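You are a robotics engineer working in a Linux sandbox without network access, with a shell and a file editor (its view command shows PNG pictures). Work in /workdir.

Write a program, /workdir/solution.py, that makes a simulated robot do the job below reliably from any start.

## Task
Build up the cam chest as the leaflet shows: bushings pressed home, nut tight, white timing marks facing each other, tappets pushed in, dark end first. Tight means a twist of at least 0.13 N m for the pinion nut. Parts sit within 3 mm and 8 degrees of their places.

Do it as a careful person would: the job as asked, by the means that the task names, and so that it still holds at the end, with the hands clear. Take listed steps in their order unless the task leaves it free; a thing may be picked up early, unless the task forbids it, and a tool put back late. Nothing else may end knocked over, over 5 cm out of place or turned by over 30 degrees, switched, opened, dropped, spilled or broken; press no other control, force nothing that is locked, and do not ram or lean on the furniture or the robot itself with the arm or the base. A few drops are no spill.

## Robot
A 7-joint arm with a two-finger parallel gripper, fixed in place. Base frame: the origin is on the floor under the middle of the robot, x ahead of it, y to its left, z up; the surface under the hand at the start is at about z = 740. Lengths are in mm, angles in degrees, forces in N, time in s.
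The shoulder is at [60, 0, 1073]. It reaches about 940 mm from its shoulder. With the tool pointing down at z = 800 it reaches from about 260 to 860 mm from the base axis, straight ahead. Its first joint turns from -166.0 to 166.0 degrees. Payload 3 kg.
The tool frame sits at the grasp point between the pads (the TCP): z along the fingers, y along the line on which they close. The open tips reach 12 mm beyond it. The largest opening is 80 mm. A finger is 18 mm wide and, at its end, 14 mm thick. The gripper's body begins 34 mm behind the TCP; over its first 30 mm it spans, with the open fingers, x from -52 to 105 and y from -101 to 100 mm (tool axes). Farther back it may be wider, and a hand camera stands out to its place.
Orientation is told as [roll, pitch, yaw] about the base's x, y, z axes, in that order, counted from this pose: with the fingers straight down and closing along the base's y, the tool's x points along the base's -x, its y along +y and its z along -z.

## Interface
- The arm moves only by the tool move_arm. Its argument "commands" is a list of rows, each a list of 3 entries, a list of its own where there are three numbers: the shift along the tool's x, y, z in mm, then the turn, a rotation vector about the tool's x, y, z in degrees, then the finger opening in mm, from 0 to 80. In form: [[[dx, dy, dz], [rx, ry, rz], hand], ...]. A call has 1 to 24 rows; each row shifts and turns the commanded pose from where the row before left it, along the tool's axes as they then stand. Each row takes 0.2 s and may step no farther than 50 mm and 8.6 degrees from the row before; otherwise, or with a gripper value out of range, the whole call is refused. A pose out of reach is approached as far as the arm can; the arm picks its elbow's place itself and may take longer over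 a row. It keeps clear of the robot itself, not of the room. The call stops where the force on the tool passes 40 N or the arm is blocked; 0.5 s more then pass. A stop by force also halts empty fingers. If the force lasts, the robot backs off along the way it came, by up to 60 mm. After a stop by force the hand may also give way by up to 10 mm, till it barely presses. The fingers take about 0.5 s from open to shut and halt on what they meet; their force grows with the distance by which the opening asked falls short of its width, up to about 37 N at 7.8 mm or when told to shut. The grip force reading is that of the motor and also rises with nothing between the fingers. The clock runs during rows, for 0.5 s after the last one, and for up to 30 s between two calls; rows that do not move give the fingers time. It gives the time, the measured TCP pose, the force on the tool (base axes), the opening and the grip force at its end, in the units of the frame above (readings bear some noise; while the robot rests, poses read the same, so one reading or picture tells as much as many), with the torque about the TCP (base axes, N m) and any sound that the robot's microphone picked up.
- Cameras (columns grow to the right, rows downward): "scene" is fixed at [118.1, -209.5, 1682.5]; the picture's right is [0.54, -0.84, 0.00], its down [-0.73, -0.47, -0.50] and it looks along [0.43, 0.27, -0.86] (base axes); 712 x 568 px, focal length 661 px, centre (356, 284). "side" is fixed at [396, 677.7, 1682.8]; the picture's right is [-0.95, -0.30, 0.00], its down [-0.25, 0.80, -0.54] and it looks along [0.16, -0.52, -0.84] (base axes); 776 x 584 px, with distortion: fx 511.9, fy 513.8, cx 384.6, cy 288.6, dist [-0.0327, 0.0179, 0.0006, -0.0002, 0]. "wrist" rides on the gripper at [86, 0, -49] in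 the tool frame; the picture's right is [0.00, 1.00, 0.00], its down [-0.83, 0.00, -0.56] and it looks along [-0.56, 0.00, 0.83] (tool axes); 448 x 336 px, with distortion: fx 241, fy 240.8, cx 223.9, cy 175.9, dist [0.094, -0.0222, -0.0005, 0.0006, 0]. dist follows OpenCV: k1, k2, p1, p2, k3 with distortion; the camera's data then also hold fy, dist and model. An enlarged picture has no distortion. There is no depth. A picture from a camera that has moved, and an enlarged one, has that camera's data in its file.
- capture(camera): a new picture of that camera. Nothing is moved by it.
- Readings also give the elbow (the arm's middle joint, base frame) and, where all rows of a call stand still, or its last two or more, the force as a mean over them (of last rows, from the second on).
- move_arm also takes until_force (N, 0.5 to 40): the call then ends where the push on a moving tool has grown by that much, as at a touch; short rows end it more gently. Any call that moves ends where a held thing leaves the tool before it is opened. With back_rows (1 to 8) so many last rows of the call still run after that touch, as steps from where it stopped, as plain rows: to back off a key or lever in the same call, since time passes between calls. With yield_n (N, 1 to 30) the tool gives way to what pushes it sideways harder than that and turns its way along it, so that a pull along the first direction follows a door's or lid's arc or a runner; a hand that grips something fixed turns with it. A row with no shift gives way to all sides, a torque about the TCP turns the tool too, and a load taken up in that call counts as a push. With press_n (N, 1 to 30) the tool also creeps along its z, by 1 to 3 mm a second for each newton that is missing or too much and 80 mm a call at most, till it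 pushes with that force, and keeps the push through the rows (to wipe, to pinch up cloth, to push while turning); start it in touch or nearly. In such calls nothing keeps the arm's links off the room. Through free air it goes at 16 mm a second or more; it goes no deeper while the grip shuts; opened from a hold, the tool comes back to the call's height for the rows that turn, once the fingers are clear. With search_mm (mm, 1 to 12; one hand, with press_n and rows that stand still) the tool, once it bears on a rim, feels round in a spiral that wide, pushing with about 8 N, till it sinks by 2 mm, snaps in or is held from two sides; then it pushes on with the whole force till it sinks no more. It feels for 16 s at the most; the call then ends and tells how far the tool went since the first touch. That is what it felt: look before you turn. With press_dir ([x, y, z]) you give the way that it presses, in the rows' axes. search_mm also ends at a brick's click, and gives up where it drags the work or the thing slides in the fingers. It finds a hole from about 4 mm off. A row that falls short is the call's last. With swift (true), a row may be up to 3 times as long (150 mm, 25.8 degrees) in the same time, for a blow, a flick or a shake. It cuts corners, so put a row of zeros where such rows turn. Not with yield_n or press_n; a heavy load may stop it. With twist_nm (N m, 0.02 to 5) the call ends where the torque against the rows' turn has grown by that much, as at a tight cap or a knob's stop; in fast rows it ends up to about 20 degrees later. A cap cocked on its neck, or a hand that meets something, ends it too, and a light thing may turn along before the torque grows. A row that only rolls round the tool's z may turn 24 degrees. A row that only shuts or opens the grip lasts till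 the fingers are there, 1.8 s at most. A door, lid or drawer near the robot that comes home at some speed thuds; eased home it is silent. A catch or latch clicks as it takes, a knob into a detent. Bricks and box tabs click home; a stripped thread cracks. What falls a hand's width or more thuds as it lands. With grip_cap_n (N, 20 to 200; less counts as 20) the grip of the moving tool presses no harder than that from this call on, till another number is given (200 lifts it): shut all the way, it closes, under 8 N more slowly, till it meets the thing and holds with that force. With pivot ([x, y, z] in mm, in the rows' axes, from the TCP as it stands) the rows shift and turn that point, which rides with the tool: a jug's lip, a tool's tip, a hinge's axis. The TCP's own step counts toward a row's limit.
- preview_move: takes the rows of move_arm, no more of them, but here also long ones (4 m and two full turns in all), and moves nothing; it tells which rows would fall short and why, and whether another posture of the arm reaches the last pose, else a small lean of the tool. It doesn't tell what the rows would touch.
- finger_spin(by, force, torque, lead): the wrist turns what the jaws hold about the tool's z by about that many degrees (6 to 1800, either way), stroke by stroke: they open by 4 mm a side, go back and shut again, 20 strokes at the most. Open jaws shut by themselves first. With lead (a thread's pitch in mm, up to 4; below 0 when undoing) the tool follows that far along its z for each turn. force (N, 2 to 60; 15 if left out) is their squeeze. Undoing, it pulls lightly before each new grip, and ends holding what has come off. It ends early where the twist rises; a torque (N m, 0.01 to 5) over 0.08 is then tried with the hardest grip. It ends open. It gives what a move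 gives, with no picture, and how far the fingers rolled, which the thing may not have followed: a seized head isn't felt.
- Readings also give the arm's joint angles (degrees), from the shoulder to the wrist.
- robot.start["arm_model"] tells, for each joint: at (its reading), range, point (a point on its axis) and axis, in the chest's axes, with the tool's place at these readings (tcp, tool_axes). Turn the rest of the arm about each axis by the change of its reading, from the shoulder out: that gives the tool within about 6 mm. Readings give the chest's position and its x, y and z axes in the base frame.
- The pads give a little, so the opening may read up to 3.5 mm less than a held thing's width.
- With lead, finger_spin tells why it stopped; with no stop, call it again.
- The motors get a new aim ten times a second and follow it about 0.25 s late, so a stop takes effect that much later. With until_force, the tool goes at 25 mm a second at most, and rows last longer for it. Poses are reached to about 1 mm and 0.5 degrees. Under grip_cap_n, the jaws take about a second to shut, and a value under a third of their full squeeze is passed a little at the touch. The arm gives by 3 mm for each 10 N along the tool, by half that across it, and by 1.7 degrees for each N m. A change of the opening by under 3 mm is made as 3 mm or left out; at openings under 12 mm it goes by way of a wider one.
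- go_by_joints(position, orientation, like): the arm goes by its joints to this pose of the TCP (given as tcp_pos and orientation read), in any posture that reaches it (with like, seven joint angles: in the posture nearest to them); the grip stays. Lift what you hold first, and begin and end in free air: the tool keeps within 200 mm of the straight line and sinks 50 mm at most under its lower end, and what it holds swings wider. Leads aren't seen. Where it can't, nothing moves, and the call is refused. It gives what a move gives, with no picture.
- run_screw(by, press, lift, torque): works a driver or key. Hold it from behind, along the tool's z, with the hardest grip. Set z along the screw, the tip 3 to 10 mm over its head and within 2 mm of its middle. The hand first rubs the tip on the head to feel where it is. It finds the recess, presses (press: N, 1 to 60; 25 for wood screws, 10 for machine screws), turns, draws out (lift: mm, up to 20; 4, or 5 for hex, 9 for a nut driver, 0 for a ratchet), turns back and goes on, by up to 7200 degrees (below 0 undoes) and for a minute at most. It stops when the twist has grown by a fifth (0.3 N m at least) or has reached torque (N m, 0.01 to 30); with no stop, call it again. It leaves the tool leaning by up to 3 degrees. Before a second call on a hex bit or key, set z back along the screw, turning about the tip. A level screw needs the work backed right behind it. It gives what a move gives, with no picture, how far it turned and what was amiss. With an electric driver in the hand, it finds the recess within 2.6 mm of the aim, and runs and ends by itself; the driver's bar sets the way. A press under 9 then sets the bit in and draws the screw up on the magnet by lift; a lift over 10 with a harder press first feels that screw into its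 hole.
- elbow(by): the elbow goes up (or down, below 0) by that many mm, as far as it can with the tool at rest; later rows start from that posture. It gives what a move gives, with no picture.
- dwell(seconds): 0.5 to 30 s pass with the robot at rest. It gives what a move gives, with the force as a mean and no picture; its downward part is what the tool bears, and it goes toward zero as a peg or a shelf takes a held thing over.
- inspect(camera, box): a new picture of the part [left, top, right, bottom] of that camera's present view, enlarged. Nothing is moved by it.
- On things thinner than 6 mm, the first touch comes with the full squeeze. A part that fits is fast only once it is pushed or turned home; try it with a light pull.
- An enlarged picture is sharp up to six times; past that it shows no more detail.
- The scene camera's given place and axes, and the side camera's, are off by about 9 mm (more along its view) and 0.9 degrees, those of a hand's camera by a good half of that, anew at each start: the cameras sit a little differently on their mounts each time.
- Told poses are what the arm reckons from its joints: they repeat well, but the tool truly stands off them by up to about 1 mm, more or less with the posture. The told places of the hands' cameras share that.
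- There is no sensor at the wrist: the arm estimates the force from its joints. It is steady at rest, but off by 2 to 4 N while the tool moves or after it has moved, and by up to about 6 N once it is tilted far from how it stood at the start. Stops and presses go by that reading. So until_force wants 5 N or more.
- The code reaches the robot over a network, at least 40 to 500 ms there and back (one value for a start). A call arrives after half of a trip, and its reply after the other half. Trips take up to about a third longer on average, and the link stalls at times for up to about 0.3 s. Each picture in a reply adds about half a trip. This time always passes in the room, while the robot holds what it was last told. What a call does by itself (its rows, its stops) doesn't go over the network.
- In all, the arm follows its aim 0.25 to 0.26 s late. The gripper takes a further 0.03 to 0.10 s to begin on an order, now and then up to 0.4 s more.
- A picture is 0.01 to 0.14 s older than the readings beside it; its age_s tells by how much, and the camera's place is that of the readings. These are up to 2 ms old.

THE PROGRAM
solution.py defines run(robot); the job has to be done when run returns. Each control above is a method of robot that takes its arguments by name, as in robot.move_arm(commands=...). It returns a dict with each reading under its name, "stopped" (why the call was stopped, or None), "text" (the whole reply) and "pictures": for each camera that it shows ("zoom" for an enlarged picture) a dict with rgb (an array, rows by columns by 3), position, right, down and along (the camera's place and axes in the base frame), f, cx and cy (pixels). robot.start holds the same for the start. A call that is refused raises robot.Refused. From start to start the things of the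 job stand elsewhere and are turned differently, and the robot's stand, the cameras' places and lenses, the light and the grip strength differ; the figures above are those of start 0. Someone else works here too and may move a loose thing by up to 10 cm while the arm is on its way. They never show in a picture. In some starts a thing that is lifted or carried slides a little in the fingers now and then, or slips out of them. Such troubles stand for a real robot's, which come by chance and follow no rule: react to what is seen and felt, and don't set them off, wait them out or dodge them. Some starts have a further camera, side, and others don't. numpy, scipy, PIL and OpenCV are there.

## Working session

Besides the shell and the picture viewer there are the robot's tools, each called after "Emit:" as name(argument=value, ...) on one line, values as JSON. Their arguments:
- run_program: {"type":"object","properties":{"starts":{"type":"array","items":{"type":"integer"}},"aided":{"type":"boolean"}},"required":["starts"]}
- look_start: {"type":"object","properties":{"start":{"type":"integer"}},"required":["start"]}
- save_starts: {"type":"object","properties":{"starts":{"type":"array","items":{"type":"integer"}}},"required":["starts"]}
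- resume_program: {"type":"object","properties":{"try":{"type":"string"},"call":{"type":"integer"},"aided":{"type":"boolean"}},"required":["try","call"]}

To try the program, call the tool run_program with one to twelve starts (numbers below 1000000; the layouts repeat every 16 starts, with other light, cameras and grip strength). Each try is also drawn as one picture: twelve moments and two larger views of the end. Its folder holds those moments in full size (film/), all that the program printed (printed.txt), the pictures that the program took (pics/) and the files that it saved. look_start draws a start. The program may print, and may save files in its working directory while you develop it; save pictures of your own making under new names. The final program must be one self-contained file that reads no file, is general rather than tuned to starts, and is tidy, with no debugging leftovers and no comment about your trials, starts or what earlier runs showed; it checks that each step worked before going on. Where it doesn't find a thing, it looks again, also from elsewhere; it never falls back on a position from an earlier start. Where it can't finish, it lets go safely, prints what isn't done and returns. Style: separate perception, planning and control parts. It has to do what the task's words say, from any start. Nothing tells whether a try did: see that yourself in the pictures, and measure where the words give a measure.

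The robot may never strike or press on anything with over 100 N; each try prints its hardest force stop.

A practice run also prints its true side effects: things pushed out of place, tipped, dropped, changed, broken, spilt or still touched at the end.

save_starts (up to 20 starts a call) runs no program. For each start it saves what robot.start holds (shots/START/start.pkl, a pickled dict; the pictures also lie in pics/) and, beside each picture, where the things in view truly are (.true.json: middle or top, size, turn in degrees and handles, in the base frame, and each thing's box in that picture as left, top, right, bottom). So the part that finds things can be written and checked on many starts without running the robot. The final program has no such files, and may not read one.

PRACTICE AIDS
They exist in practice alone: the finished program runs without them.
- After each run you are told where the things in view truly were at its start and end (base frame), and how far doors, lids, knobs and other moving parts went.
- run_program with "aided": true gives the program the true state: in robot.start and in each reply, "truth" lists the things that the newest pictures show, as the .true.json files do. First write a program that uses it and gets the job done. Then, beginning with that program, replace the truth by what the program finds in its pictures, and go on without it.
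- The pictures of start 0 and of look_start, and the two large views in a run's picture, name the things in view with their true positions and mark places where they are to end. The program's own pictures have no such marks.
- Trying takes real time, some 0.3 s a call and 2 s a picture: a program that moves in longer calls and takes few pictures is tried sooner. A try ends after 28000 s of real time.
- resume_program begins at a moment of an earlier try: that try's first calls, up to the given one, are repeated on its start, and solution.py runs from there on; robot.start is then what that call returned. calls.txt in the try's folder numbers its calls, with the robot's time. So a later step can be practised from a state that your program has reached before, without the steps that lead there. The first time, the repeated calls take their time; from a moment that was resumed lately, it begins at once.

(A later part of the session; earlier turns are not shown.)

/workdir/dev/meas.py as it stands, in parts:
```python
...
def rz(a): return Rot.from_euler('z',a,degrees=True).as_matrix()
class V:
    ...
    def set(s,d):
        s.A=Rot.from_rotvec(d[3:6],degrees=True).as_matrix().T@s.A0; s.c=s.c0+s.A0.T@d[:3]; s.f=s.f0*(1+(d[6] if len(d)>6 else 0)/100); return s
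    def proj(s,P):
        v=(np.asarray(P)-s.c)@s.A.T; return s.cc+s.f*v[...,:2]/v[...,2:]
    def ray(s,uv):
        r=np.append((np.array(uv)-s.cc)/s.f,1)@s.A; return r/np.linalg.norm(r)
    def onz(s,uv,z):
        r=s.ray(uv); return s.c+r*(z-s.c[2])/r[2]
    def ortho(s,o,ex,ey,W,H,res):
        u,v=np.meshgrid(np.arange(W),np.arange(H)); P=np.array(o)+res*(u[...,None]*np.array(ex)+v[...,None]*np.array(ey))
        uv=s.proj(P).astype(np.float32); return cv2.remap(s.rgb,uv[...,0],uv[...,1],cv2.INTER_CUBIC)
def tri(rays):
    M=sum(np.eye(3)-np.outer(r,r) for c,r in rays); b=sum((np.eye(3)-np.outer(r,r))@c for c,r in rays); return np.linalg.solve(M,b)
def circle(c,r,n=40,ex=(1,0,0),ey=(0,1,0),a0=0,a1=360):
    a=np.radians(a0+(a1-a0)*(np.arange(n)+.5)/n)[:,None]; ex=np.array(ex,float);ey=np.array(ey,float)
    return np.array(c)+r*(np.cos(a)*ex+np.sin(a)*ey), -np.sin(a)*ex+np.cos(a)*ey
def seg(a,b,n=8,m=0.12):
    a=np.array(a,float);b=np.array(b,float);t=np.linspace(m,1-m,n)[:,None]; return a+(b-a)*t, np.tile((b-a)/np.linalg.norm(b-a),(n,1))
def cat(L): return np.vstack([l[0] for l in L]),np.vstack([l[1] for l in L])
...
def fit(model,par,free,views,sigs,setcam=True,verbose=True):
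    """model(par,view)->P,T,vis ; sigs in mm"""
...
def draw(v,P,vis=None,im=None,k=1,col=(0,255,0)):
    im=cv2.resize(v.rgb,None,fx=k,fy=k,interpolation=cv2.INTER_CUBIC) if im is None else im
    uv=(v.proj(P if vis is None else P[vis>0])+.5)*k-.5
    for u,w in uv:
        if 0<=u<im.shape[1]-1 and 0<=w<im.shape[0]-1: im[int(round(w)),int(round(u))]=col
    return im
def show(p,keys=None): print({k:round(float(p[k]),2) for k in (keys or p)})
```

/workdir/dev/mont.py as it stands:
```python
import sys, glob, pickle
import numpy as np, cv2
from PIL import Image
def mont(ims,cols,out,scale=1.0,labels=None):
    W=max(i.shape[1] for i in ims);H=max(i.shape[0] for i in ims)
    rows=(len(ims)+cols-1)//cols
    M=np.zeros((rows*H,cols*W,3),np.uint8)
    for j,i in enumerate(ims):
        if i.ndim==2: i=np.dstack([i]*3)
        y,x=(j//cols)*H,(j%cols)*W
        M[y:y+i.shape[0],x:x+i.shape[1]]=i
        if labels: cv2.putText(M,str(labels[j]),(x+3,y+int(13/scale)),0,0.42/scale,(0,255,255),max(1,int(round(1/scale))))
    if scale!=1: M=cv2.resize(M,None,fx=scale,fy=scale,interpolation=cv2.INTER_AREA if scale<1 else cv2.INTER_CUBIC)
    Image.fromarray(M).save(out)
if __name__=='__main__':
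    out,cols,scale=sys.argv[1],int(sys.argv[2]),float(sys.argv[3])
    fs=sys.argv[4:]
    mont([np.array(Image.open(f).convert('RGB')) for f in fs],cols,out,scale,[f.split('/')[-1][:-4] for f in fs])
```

```bash
cd /workdir/dev; cat > m2.py <<'E'
from meas import *
L=pickle.load(open('../runs/005_start0/log.pkl','rb'))
Vs=[V(l['pic']) for l in L[:96]]
par=dict(h0=0,h1=0,h2=0,h3=0,h4=0,h5=0,hf=0,zp=820,zf=784,zk=813,ps=7.5,rb=10,rk=3,rK=7,zt=837,rt=3,tx=619.3,ty=88.8)
for k,(x,y,a) in dict(b=(558.3,-24.1,22.5),g=(537.6,26.1,22.5),y=(538.2,115.6,-22.5),r=(556.3,164.9,-22.5)).items(): par.update({'px'+k:x,'py'+k:y,'pa'+k:a})
for k,(x,y) in dict(b=(601,-6),g=(578.7,44.5),y=(578.6,98.3),r=(600,148.3)).items(): par.update({'bx'+k:x,'by'+k:y})
for k,(x,y) in enumerate([(603,-59.5),(645.5,-37),(681.2,91.2),(644,178.7)]): par.update({f'kx{k}':x,f'ky{k}':y})
def model(p,v,full=True):
    S=[]
    for k in 'bgyr':
        c=np.array([p['px'+k],p['py'+k],p['zp']]);R=rz(p['pa'+k]);q=[c+R@[a*p['ps'],b*p['ps'],0] for a,b in[(1,1),(1,-1),(-1,-1),(-1,1)]]
        S+=[seg(q[i],q[i-1],6) for i in range(4)]
        S.append(circle([p['bx'+k],p['by'+k],p['zf']],p['rb'],30))
    if full:
      for k in range(4): S.append(circle([p[f'kx{k}'],p[f'ky{k}'],p['zk']],p['rk'],16))
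    P,T=cat(S); return P,T,np.ones(len(P))
H=['h0','h1','h2','h3','h4','h5']
F=[k for k in par if k[:2] in('px','py','pa','bx','by')]+['zp','zf','ps','rb']
par=fit(lambda p,v:model(p,v,False),par,H+F,Vs[1::8],[2,2,1.5,1,1,.5])
K=[k for k in par if k[0]=='k']+['zk','rk']
par=fit(model,par,K,Vs[1::8],[2,2,1.5,1,1,.5])
par=fit(model,par,H+F+K,[v for i,v in enumerate(Vs) if i%8],[.5,.3,.2])
show(par)
p2=fit(model,par,H+F+K+['hf'],[v for i,v in enumerate(Vs) if i%8],[.3,.2]); show(p2,H+['hf','zp','zf'])
pickle.dump(par,open('par5.pkl','wb'))
# per pose residual shift
for i in range(12):
    def m(p,v):
        P,T,vis=model(p,v); return P+[p['dx'],p['dy'],p['dz']],T,vis
    q=fit(m,dict(par,dx=0,dy=0,dz=0),['dx','dy','dz'],Vs[i*8+2:i*8+8],[.4,.3,.2],verbose=False); show(q,['dx','dy','dz'])
for v in Vs: v.set([par[k] for k in H])
ims=[Vs[i].ortho([740,250,z],[0,-1,0],[-1,0,0],720,560,0.5) for i,z in [(88,820),(89,784),(88,752),(32,752)]]
for im in ims:
    im[::100,::4]=(0,255,0); im[::4,::100]=(0,255,0)
mont(ims,2,'../pics/t.png')
E
time python3 m2.py
```

```text
2 rms 2.344; 2 rms 1.939; 1.5 rms 1.567; 1 rms 1.106; 1 rms 0.83; 0.5 rms 0.525; 2 rms 1.087; 2 rms 1.069; 1.5 rms 0.926; 1 rms 0.768; 1 rms 0.762; 0.5 rms 0.561; 0.5 rms 0.802; 0.3 rms 0.657; 0.2 rms 0.568; {'h0': -3.79, 'h1': -2.56, 'h2': -5.93, 'h3': 0.04, 'h4': -0.33, 'h5': -0.01, 'hf': 0.0, 'zp': 815.56, 'zf': 778.83, 'zk': 812.36, 'ps': 7.1, 'rb': 10.19, 'rk': 2.58, 'rK': 7.0, 'zt': 837.0, 'rt': 3.0, 'tx': 619.3, 'ty': 88.8, 'pxb': 556.7, 'pyb': -27.36, 'pab': 22.51, 'pxg': 535.22, 'pyg': 24.55, 'pag': 22.57, 'pxy': 535.19, 'pyy': 117.78, 'pay': -22.49, 'pxr': 556.68, 'pyr': 169.8, 'par': -22.18, 'bxb': 601.47, 'byb': -8.78, 'bxg': 579.84, 'byg': 43.05, 'bxy': 579.66, 'byy': 99.08, 'bxr': 601.21, 'byr': 150.99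, 'kx0': 602.63, 'ky0': -59.83, 'kx1': 644.53, 'ky1': -36.84, 'kx2': 681.63, 'ky2': 90.61, 'kx3': 645.38, 'ky3': 177.39}
0.3 rms 0.629; 0.2 rms 0.556; {'h0': -3.97, 'h1': -2.24, 'h2': -6.59, 'h3': 0.12, 'h4': -0.3, 'h5': -0.07, 'hf': -0.42, 'zp': 815.86, 'zf': 778.81}
{'dx': 0.2, 'dy': -0.04, 'dz': 0.24}
{'dx': 0.14, 'dy': 0.05, 'dz': -0.16}
{'dx': 0.34, 'dy': 0.22, 'dz': 0.23}
{'dx': 0.07, 'dy': 0.14, 'dz': 0.11}
{'dx': 0.06, 'dy': -0.01, 'dz': -0.33}
{'dx': -0.55, 'dy': -0.08, 'dz': 0.03}
{'dx': -0.26, 'dy': -0.33, 'dz': -0.03}
{'dx': 0.07, 'dy': -0.12, 'dz': -0.12}
{'dx': -0.24, 'dy': -0.11, 'dz': -0.41}
{'dx': -0.13, 'dy': 0.2, 'dz': -0.01}
{'dx': -0.12, 'dy': 0.24, 'dz': 0.16}
{'dx': -0.07, 'dy': 0.21, 'dz': 0.19}
real	0m11.912s
user	0m13.356s
sys	0m0.384s
```

View /workdir/pics/t.png

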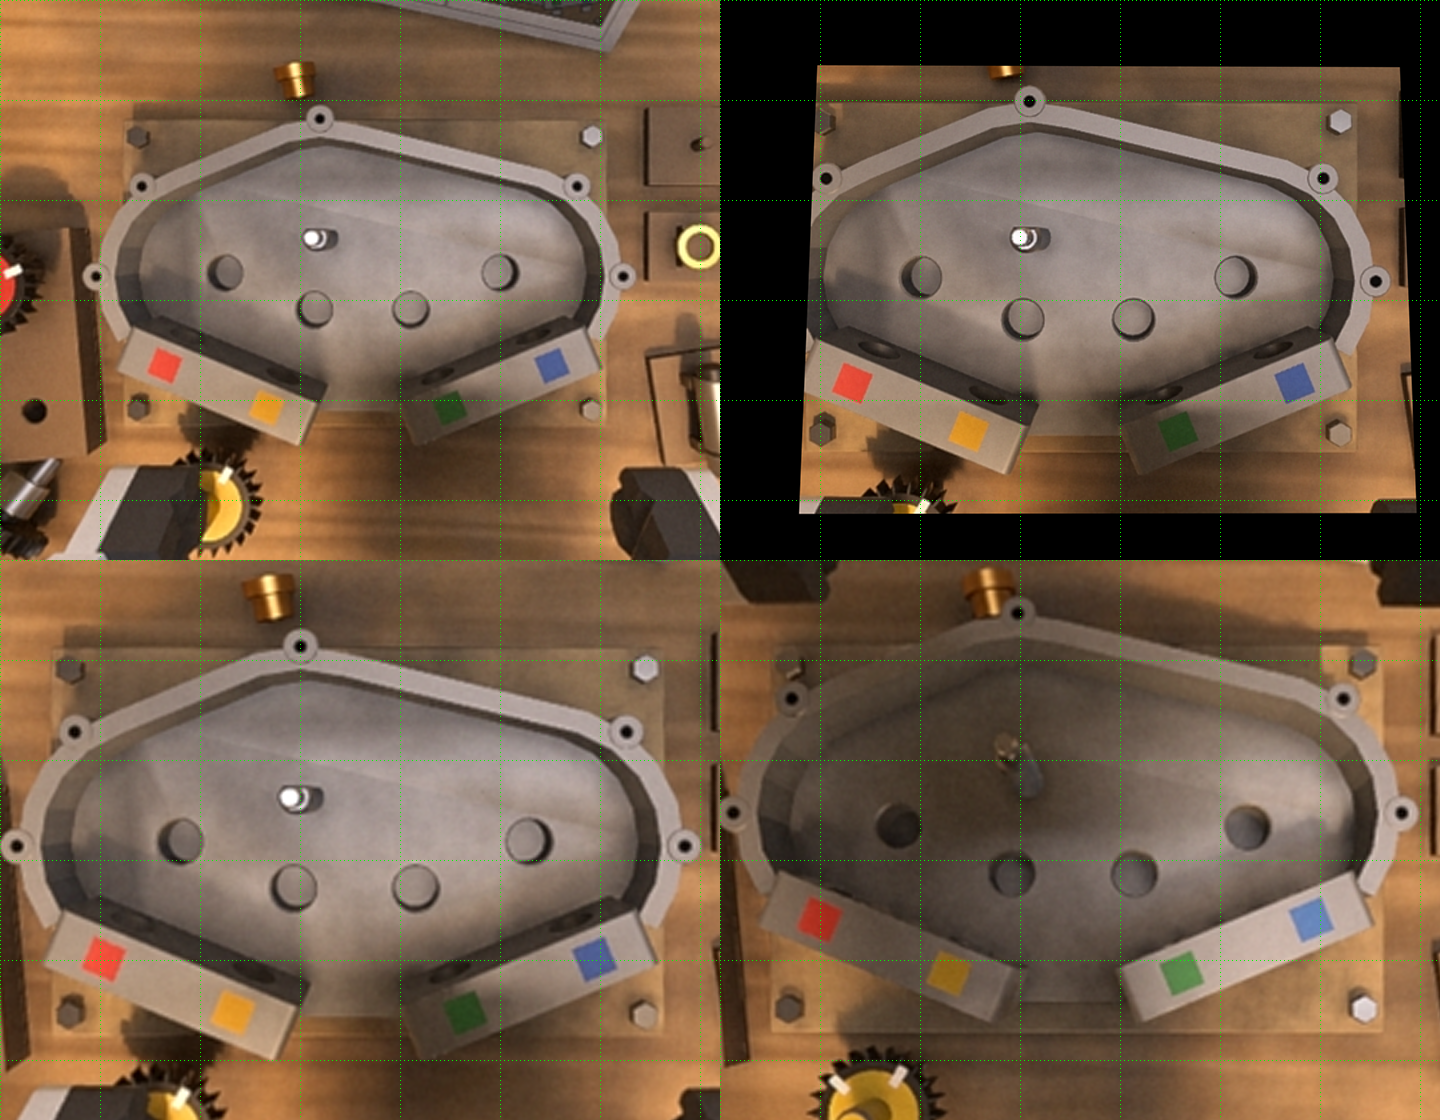

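```bash
cd /workdir/dev; cat > m3.py <<'E'
from meas import *
L=pickle.load(open('../runs/005_start0/log.pkl','rb'))
par=pickle.load(open('par5.pkl','rb')); H=['h0','h1','h2','h3','h4','h5']
Vs=[V(l['pic']).set([par[k] for k in H]) for l in L]
O=np.array([579.75,71.07,0])
def side(v,c,axis,z0,z1,w,res=0.15):
    axis=np.array(axis,float); e=np.cross(axis,v.c-c); e/=np.linalg.norm(e)
    im=v.ortho(c+axis*z1-e*w,e,-axis,int(2*w/res),int((z1-z0)/res),res)
    for z in range(int(z0),int(z1)+1):
        if z%5==0: im[min(im.shape[0]-1,int((z1-z)/res)),::6]=(0,255,0); cv2.putText(im,str(z),(0,int((z1-z)/res)),0,.4,(0,255,255))
    for x in range(-int(w),int(w)):
        if x%5==0: im[::6,int((x+w)/res)]=(0,255,0)
    return im
if __name__=='__main__':
    def px(i,x,y): return (Vs[i*8+1].c,Vs[i*8+1].ray([x/0.9-448*(i%4),y/0.9-333*(i//4)]))
    print(tri([px(*a) for a in [(0,274,245),(3,1465,113),(11,1350,718),(10,930,786),(7,1378,569)]])-O)
    def m(p,v):
        S=[];vis=[]
        for sg in(1,-1):
            R=rz(-22.5*sg); b=O+[0,28.05*sg,0]
            for k in(0,1):
                c=b+R@[-p['d1'],sg*56.1*k,p['zt']]
                S.append(circle(c,p['r'],30,R[:,1],[0,0,1])); vis+=[float((v.c-c)@-R[:,0]>60)]*30
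                c=b+R@[-p['d0'],sg*56.1*k,p['zt']]
                S.append(circle(c,p['r0'],30,R[:,1],[0,0,1])); vis+=[float((v.c-c)@R[:,0]>60)]*30
            for d in('d0','d1'):
                S.append(seg(b+R@[-p[d],-15*sg,815.4],b+R@[-p[d],70*sg,815.4],20)); vis+=[1]*20
        return *cat(S),np.array(vis)
    p=fit(m,dict(d1=60,d0=36,zt=795,r=11,r0=10),['d1','d0','zt','r','r0'],[v for i,v in enumerate(Vs[:96]) if i%8],[1.5,1,1,.7,.5,.3,.3],False,False); show(p)
    ims=[draw(Vs[i],*m(p,Vs[i])[::2]) for i in(42,44,46,81)]
    def ms(p,v):
        c=O+[p['x'],p['y'],0]; e=np.cross([0,0,1],v.c-c); e/=np.linalg.norm(e)
        S=[seg(c+s*e*p['r']+[0,0,782],c+s*e*p['r']+[0,0,815],20) for s in(1,-1)]+[circle(c+[0,0,p['z']],p['rt'],20)]
        return *cat(S),np.array([e[0]<.3]*20+[-e[0]<.3]*20+[1]*20,float)
    q=fit(ms,dict(x=38.5,y=18.5,r=6.5,z=834,rt=3.2),['x','y','r','z','rt'],[v for i,v in enumerate(Vs[:96]) if i%8],[1,1,.7,.5,.3,.3],False,False); show(q)
    c=O+[q['x'],q['y'],740]
    def best(k): return min(range(8*k+2,8*k+8),key=lambda i:np.abs(Vs[i].proj(c+[0,0,75])-[224,166]).max())
    mont(ims,4,'../pics/t.png',0.9)
    ims=[side(Vs[best(k)],c,[0,0,1],35,100,15) for k in(2,5,7,10)]+[side(Vs[174],np.array([793,-171,740.]),[0,0,1],-10,45,15)]
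    mont(ims+[side(Vs[102],np.array([473,156,740.]),[0,0,1],-8,80,20,.2)],6,'../pics/t2.png')
E
time python3 m3.py
```

```text
[ 41.33691473  20.62550777 834.21434315]
{'d1': 60.18, 'd0': 36.44, 'zt': 796.92, 'r': 11.36, 'r0': 9.84}
{'x': 39.15, 'y': 19.23, 'r': 5.99, 'z': 833.47, 'rt': 2.95}
real	0m3.943s
user	0m3.691s
sys	0m0.444s
```

View /workdir/pics/t.png

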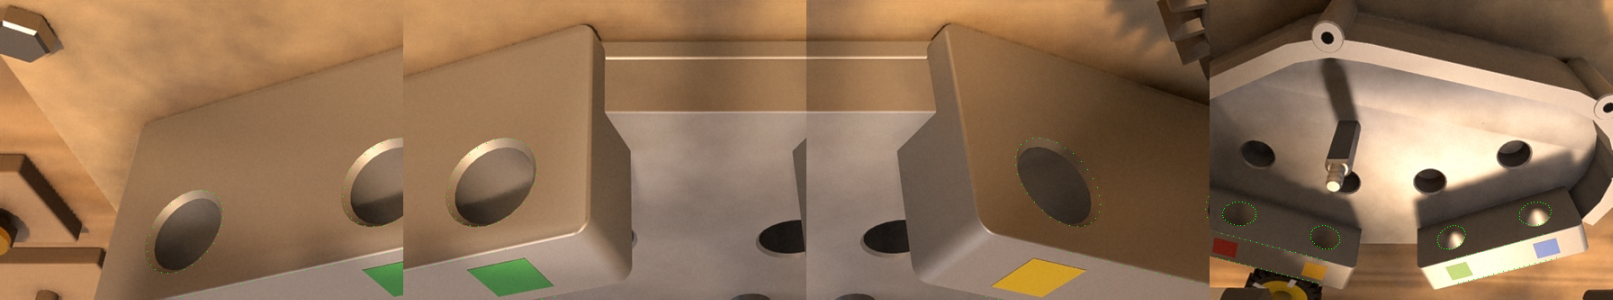

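View /workdir/pics/t2.png

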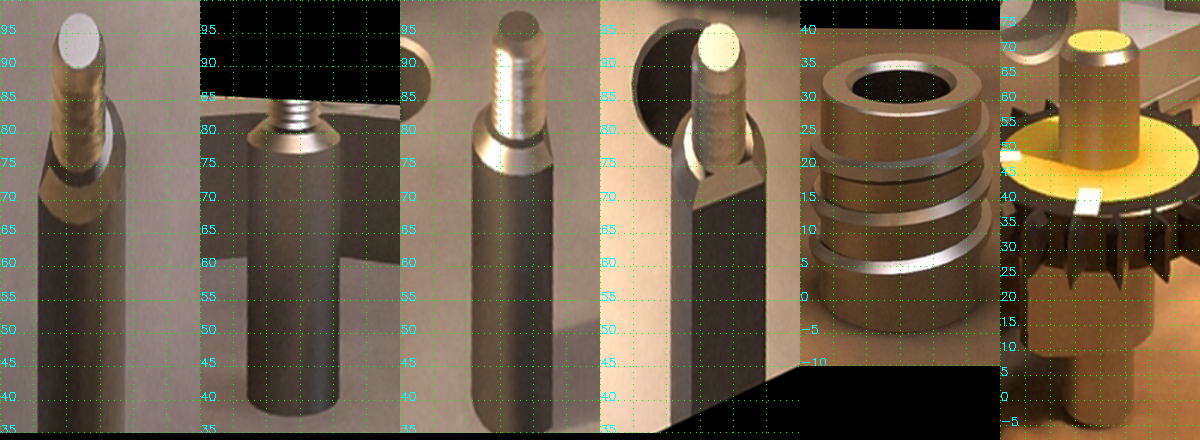

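```bash
cd /workdir/dev; cat >> meas.py <<'E'
def rev(v,c,ax,prof,n=48,solid=None):
    """prof: list of (r,z) from bottom outer going up, then inward. returns circles+silhouettes with visibility"""
    ax=np.array(ax,float); ax/=np.linalg.norm(ax); d=v.c-c; h=d@ax; ex=d-h*ax; D=np.linalg.norm(ex); ex/=D; ey=np.cross(ax,ex)
    S=[circle(c+ax*z,r,n,ex,ey) for r,z in prof]
    for (r0,z0),(r1,z1) in zip(prof,prof[1:]):
        if abs(r0-r1)<1e-9 and z1>z0:
            ca=min(r0/D,.99); sa=np.sqrt(1-ca*ca)
            for s in(1,-1): S.append(seg(c+ax*z0+r0*(ca*ex+s*sa*ey),c+ax*z1+r0*(ca*ex+s*sa*ey),14))
    P,T=cat(S); pr=np.array(solid or prof); poly=np.vstack([[0,pr[0,1]],pr,[0,pr[-1,1]]]) if solid is None else pr
    m=np.zeros((1200,400),np.uint8); cv2.fillPoly(m,[np.round((poly+[0,10])*10).astype(np.int32)],1); m[:,1:]=cv2.erode(m,np.ones((5,5)))[:,1:]
    r=v.c-P; r/=np.linalg.norm(r,axis=1)[:,None]; Q=P[:,None]+r[:,None]*np.arange(.5,80,.7)[:,None]-c; z=Q@ax; rr=np.linalg.norm(Q-z[...,None]*ax,axis=2)
    hit=m[np.clip((z+10)*10,0,1199).astype(int),np.clip(rr*10,0,399).astype(int)].any(1)
    return P,T,(~hit).astype(float)
E
cat > m4.py <<'E'
from m3 import *
def ms(p,v):
    c=O+[p['x'],p['y'],740]; P,T,vis=rev(v,c,[0,0,1],[(p['r'],38.8),(p['r'],p['z1']),(p['r2'],p['z2']),(p['rs'],p['z2']),(p['rs'],p['z3']),(p['rt'],p['z'])])
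    R=rz(p['a']); vis*=((P-c)@R[:,0]<p['fl']-.5)|(P[:,2]>823); w=np.sqrt(p['r']**2-p['fl']**2)
    P2,T2=cat([seg(c+R@[p['fl'],s*w,40],c+R@[p['fl'],s*w,75],14) for s in(1,-1)]+[seg(c+R@[p['fl'],w,38.8],c+R@[p['fl'],-w,38.8],14)])
    return np.vstack([P,P2]),np.vstack([T,T2]),np.r_[vis,np.full(42,float((v.c-c)@R[:,0]>0))]
q=dict(x=41.2,y=19.3,r=7,z1=79.5,r2=4.7,z2=81.7,rs=3.9,z3=92.7,rt=3,z=93.6,a=-12,fl=4.7)
q=fit(ms,q,list(q),[v for i,v in enumerate(Vs[:96]) if i%8>1 and np.abs(v.proj(O+[41,19,810])-[224,166]).max()<250],[.7,.5,.3,.3,.2,.2],False,False); show(q)
ims=[]
def mg(p,v):
    if v in Vs[96:104]: c=np.array([p['x'],p['y'],p['z']]); ax=[0,0,1]
    else: ax=rz(p['az'])@[np.sin(np.radians(p['ti'])),0,np.cos(np.radians(p['ti']))]; c=np.array([p['X'],p['Y'],p['Z']])-36*ax
    return rev(v,c,ax,[(p['r0'],0),(p['r1'],p['z1']),(p['r1'],p['z2']),(p['rc'],p['z2']),(p['rc'],p['z3']),(p['rr'],p['z4']),(p['rr']+1e-6,p['z5']),(p['rd'],p['z5']),(p['rs'],p['z5']),(p['rs'],p['z6']),(p['rt'],72),(p['rp'],72)])
g=dict(x=473,y=156,z=740,X=455,Y=285,Z=763,ti=60,az=148,r0=5.5,r1=7,z1=1.5,z2=17,rc=13,z3=35,rr=24.5,z4=40,z5=50,rd=20,rs=8,z6=70.5,rt=6.7,rp=6.2)
g=fit(mg,g,['x','y','z','X','Y','Z','ti','az'],Vs[96:110:2],[2,1.5,1,1,.7],False,False)
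g=fit(mg,g,list(g),Vs[96:110:2],[1,1,.7,.5,.3,.3,.2,.2],False,False); show(g)
ims+=[draw(Vs[i],*mg(g,Vs[i])[::2]) for i in(98,102,104,108)]
def mw(p,v): return rev(v,np.array([p['x'],p['y'],p['z']]),[0,0,1],[(p['r'],0),(p['r'],p['h']),(p['rc'],p['h']),(p['ri'],p['zi'])])
w=dict(x=793,y=-171,z=740,r=11.7,h=31,rc=8.5,ri=7.3,zi=29.5); w=fit(mw,w,list(w),Vs[168:176:2],[1,.7,.5,.3,.3,.2,.2],False,False); show(w)
ims+=[draw(Vs[i],*mw(w,Vs[i])[::2]) for i in(174,)]
def mt(p,v):
    ax=rz(p['az'])[:,0]; return rev(v,np.array([p['x'],p['y'],p['z']])-33*ax,ax,[(p['ro'],0),(p['r0'],0),(p['r'],p['z0']),(p['r'],p['z1']),(p['r'],p['z2']),(p['r'],p['z3']),(p['rn'],p['z4']),(p['rn'],p['z5']),(p['re'],66)])
t=dict(x=521,y=-187,z=768,az=9,ro=7,r0=8.5,r=9.5,z0=1,z1=13,z2=16,z3=57,z4=58,rn=7.3,z5=64,re=5.5); t=fit(mt,t,list(t),Vs[144:152:2],[1,1,.7,.5,.3,.3,.2,.2],False,False); show(t)
ims+=[draw(Vs[i],*mt(t,Vs[i])[::2]) for i in(148,)]
def mn(p,v):
    c=np.array([p['x'],p['y'],p['z']]); q=[c+rz(p['a']+60*k)@[p['R'],0,0] for k in range(6)]
    P,T=cat([seg(q[k],q[k-1],10) for k in range(6)]+[circle(c,p['ri'],30)]); return P,T,np.ones(len(P))
c=tri([(Vs[164].c,Vs[164].ray([1543/.9-1344,998/.9-999])),(Vs[166].c,Vs[166].ray([291/.9,1430/.9-1332]))]); k=Vs[164].onz([1527/.9-1344,940/.9-999],c[2])-c
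n=dict(x=c[0],y=c[1],z=c[2],a=np.degrees(np.arctan2(k[1],k[0])),R=np.linalg.norm(k),ri=4.5); n=fit(mn,n,list(n),Vs[164:168:2],[1,.7,.5,.3,.3,.2],False,False); show(n)
ims+=[draw(Vs[i],*mn(n,Vs[i])[::2]) for i in(166,)]
ims.append(Vs[100].ortho([g['x']-33,g['y']+33,g['z']+g['z5']],[1,0,0],[0,-1,0],330,330,.2))
mont(ims,4,'../pics/t.png')
E
time python3 m4.py
```

```text
{'x': 41.61, 'y': 20.03, 'r': 6.71, 'z1': 78.84, 'r2': 4.55, 'z2': 81.31, 'rs': 3.84, 'z3': 92.82, 'rt': 3.5, 'z': 93.74, 'a': -24.47, 'fl': 4.31}
{'x': 473.11, 'y': 156.84, 'z': 740.52, 'X': 454.97, 'Y': 286.41, 'Z': 764.12, 'ti': 59.61, 'az': 149.67, 'r0': 6.88, 'r1': 7.18, 'z1': 0.4, 'z2': 17.06, 'rc': 12.53, 'z3': 34.63, 'rr': 24.44, 'z4': 39.32, 'z5': 49.65, 'rd': 19.74, 'rs': 8.08, 'z6': 69.98, 'rt': 6.25, 'rp': 6.25}
{'x': 793.82, 'y': -170.83, 'z': 741.09, 'r': 11.98, 'h': 30.01, 'rc': 8.17, 'ri': 7.93, 'zi': 28.42}
{'x': 521.18, 'y': -186.86, 'z': 767.84, 'az': 8.15, 'ro': 8.87, 'r0': 9.04, 'r': 9.75, 'z0': -0.09, 'z1': 12.92, 'z2': 15.9, 'z3': 57.33, 'z4': 58.65, 'rn': 7.5, 'z5': 64.73, 're': 5.38}
{'x': 741.82, 'y': -253.98, 'z': 751.83, 'a': 106.45, 'R': 9.43, 'ri': 4.77}
real	0m30.203s
user	0m26.738s
sys	0m5.124s
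```

View /workdir/pics/t.png

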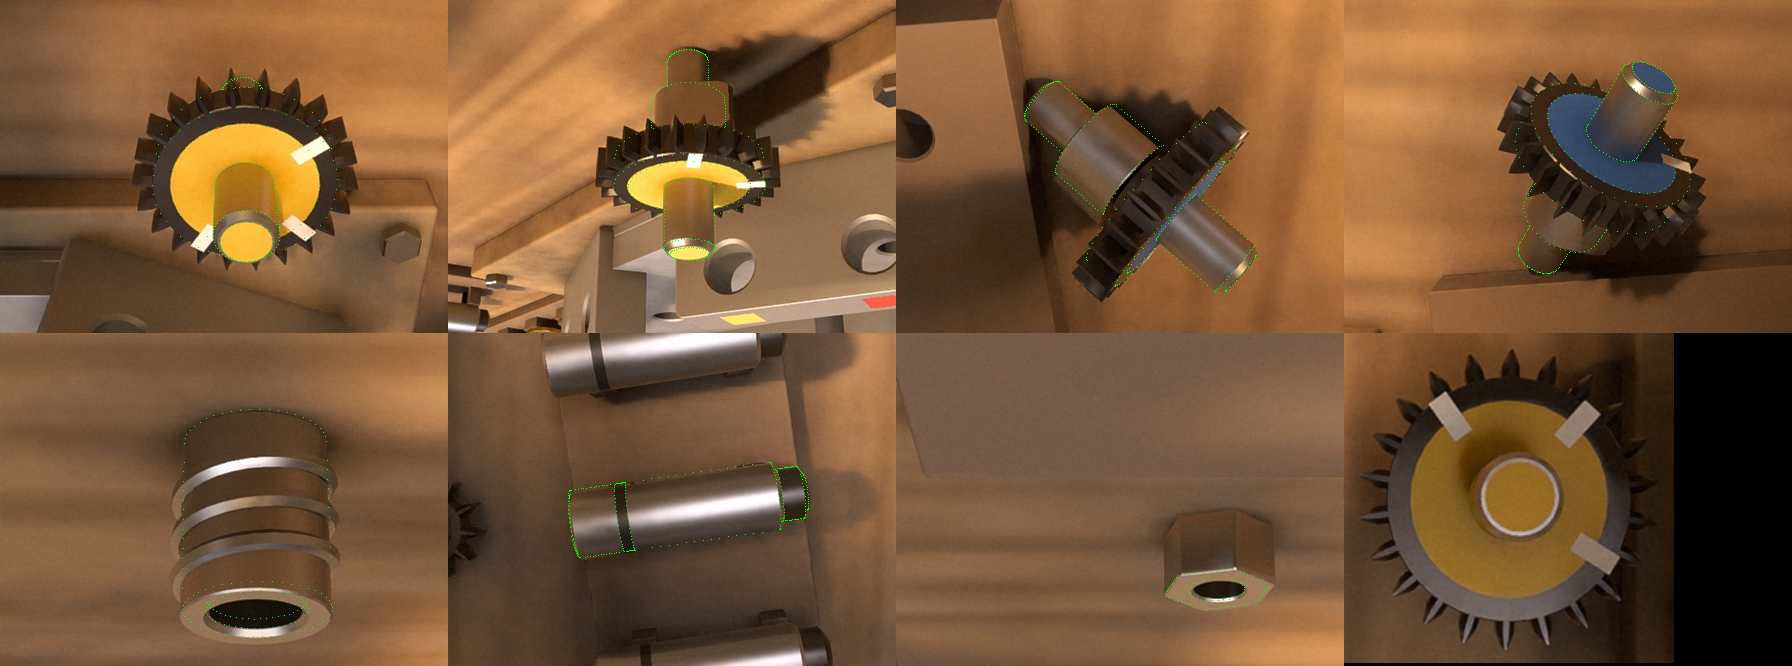

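```bash
cd /workdir
cat > src/a_geometry.py <<'E'
"""Builds up the cam chest: bushings, worm, pinion, nut, cam gears, shims and tappets.

The file has five parts: geometry, the drawings of the parts, perception, planning and control;
the job at its end puts them together. Lengths are in mm, angles in degrees, forces in N.
"""
import itertools
from dataclasses import dataclass, field

import cv2
import numpy as np
from scipy import ndimage
from scipy.spatial.transform import Rotation

# ======================================================================================
# Geometry
# ======================================================================================

EX, EY, EZ = np.eye(3)
DOWN = np.diag([-1.0, 1.0, -1.0])


def vec(*values):
    return np.array(values, float)


def norm(v):
    return np.linalg.norm(v, axis=-1)


def unit(v):
    v = np.asarray(v, float)
    return v / np.maximum(norm(v), 1e-12)[..., None]


def wrap(angle, period=360.0):
    return (angle + period / 2) % period - period / 2


def heading(v):
    return float(np.degrees(np.arctan2(v[1], v[0])))


def level(angle):
    """The level unit vector with that heading."""
    a = np.radians(angle)
    return np.stack([np.cos(a), np.sin(a), np.zeros_like(a)], -1)


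def angle_between(a, b):
    return float(np.degrees(np.arccos(np.clip(unit(a) @ unit(b), -1, 1))))


def turn(rotvec):
    """The matrix of a rotation vector in degrees."""
    return cv2.Rodrigues(np.radians(np.asarray(rotvec, float)))[0]


def turn_of(matrix):
    return Rotation.from_matrix(matrix).as_rotvec(degrees=True)


def yawed(angle):
    return turn(angle * EZ)


def swing(a, b):
    """The smallest rotation that takes direction a to direction b."""
    axis = np.cross(a, b)
    if norm(axis) < 1e-9:
        axis = np.cross(a, EX if abs(a[0]) < 0.9 else EY)
    return turn(unit(axis) * angle_between(a, b))


class Pose:
    """A place p and axes R (as columns)."""

    def __init__(self, p=(0, 0, 0), R=np.eye(3)):
        self.p, self.R = np.array(p, float), np.array(R, float)

    def __matmul__(self, other):
        if isinstance(other, Pose):
            return Pose(self @ other.p, self.R @ other.R)
        return np.asarray(other, float) @ self.R.T + self.p

    def inverse(self):
        return Pose(-self.p @ self.R, self.R.T)

    def local(self, points):
        return (np.asarray(points, float) - self.p) @ self.R

    def shifted(self, by):
        return Pose(self.p + by, self.R)

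    def raised(self, by):
        return self.shifted(by * EZ)

    def turned(self, rotation, about):
        return Pose(about + rotation @ (self.p - about), rotation @ self.R)

    def towards(self, other, share):
        return Pose(self.p + share * (other.p - self.p),
                    self.R @ turn(share * turn_of(self.R.T @ other.R)))

    @property
    def axis(self):
        return self.R[:, 2]

    @property
    def yaw(self):
        return heading(swing(self.axis, EZ) @ self.R[:, 0])


def hand_down(place, yaw):
    """The tool's pose with the fingers straight down."""
    return Pose(place, yawed(yaw) @ DOWN)


class Kinematics:
    """The arm's joints, for choosing poses that it reaches with its elbow up."""

    def __init__(self, start):
        model = start["arm_model"]
        chest = Pose(start["chest position"], np.array(start["chest axes"]).T)
        self.at = np.array(model["at"], float)
        self.low, self.high = np.array(model["range"], float).T
        self.points = chest @ model["point"]
        self.axes = unit(np.array(model["axis"]) @ chest.R.T)
        self.tool = chest @ Pose(model["tcp"], Rotation.from_matrix(np.array(model["tool_axes"]).T).as_matrix())
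        self.shoulder = self.points[0]

    def forward(self, joints):
        """The tool's pose, and a point and the direction of each joint's axis."""
        R, p = np.eye(3), np.zeros(3)
        points, axes = np.empty((7, 3)), np.empty((7, 3))
        for i, change in enumerate(joints - self.at):
            points[i], axes[i] = R @ self.points[i] + p, R @ self.axes[i]
            R = R @ turn(self.axes[i] * change)
            p = points[i] - R @ self.points[i]
        return Pose(p, R) @ self.tool, points, axes

    def solve(self, pose, seed=None):
        """Joint angles for a pose with the third joint as in the seed, or None."""
        if seed is None:
            bearing = heading(pose.p - 200 * pose.axis - self.shoulder)
            roll = heading(swing(pose.axis, -EZ) @ -pose.R[:, 0])
            seed = vec(bearing, 20, 0, 115, 0, 45, bearing - roll)
        joints, free = np.array(seed, float), [0, 1, 3, 4, 5, 6]
        for _ in range(25):
            now, points, axes = self.forward(joints)
            error = np.r_[(pose.p - now.p) / 300, cv2.Rodrigues(pose.R @ now.R.T)[0].ravel()]
            if norm(error) < 3e-4:
                middle = (self.low + self.high) / 2
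                return middle + wrap(joints - middle)
            J = np.c_[np.cross(axes, now.p - points) / 300, axes][free].T
            step = np.degrees(np.linalg.solve(J.T @ J + 1e-4 * np.eye(6), J.T @ error))
            joints[free] += step * min(1.0, 25 / np.abs(step).max())
        return None

    def margin(self, joints):
        """Degrees left to the nearest joint stop, stretched elbow or straight wrist."""
        if joints is None:
            return -np.inf
        return min((joints - self.low).min(), (self.high - joints).min(), joints[3] - 30, joints[5] + 2)
E
cd dev; cat > m5.py <<'E'
exec(open('../src/a_geometry.py').read())
from meas import *
import time
K=Kinematics(pickle.load(open('../shots/1/start.pkl','rb')))
t=time.time()
for x in (280,330,400,500,600,750,850,880):
    print(x,[ (None if q is None else q[[1,3,5]].round().astype(int).tolist()) for q in [K.solve(hand_down([x,0,z],0)) for z in (755,800,880,1000)]])
print((time.time()-t)/32)
print('tilt dir (fingers point toward): margin for tilt 30,45,60')
for x in (380,470,600,720,850):
    print(x,[[int(max(-9,K.margin(K.solve(Pose([x,0,780],turn(np.cross(-EZ,level(d))*t)@yawed(d)@DOWN))))) for t in(30,45,60)] for d in (0,30,60,90,135,180)])
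L=pickle.load(open('../runs/004_start1/log.pkl','rb'))
L=[l for l in L if l['tag']=='hand']
def box(lo,hi,T=Pose()):
    c=[T@np.array([[lo,hi][b[i]][i] for i in range(3)]) for b in itertools.product((0,1),repeat=3)]
    return [(c[i],c[j]) for i in range(8) for j in range(i) if bin(i^j).count('1')==1]
CAM=Pose([86,0,-48.7],np.array([[0,1,0],[-.8268,0,-.5625],[-.5625,0,.8268]]).T)
E=box([-18,-101,-100],[18,100,-34])+box([-52,-18,-86],[-28,18,-46])+box([-13,-13,-26],[13,13,-2],CAM)+box([-9,20,-34],[9,34,12])+box([-9,-34,-34],[9,-20,12])
ims=[]
for i,off in ((0,(0,0)),(3,(0,0)),(5,(0,0)),(7,(0,0))):
    l=L[i]; v=V(l['pic']); im=v.rgb.copy(); T=Pose(l['p'],l['R'])
    g=v.proj([488,51,812]); ref={0:(118/.55,256/.55),3:(1508/.55-3*776,232/.55),5:(652/.55-776,232/.55),7:(1508/.55-3*776,232/.55)}[i]; off=np.array(ref)-g
    for a,b in E: cv2.line(im,tuple((v.proj(T@a)+off).astype(int).tolist()),tuple((v.proj(T@b)+off).astype(int).tolist()),(0,255,0))
    ims.append(im if i else cv2.resize(im[170:454,200:556],None,fx=2,fy=2))
mont(ims,2,'../pics/t.png',.8)
E
python3 m5.py
```

```text
280 [[16, 181, -17], [-4, 186, -2], [-41, 188, 33], [-66, 178, 67]]
330 [[16, 174, -10], [1, 177, 2], [-26, 179, 27], [-50, 172, 58]]
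400 [[18, 163, -1], [7, 166, 8], [-12, 167, 25], [-32, 161, 51]]
500 [[24, 146, 10], [16, 148, 16], [3, 149, 29], [-13, 144, 49]]
600 [[33, 127, 20], [26, 128, 25], [16, 129, 35], [3, 125, 51]]
750 [[51, 90, 39], [45, 92, 42], [37, 93, 49], [29, 89, 62]]
850 [[75, 45, 61], [68, 50, 62], [60, 52, 68], [57, 40, 83]]
880 [None, None, None, None]
0.001400083303451538
tilt dir (fingers point toward): margin for tilt 30,45,60
380 [[-9, -9, -9], [14, 8, 6], [13, 13, 15], [15, 19, 25], [22, 31, 37], [25, 29, 29]]
470 [[-9, -9, -9], [19, 22, 18], [26, 26, 27], [29, 33, 39], [38, 43, 42], [29, 29, 29]]
600 [[-9, -9, -9], [15, 30, 28], [29, 42, 47], [43, 56, 56], [53, 51, 43], [29, 29, 29]]
720 [[-8, -9, -9], [15, 24, 34], [33, 43, 52], [52, 48, 42], [42, 18, -9], [29, -9, -9]]
850 [[9, -9, -9], [23, 22, 32], [36, 36, 33], [4, -9, -9], [-9, -9, -9], [-9, -9, -9]]
```

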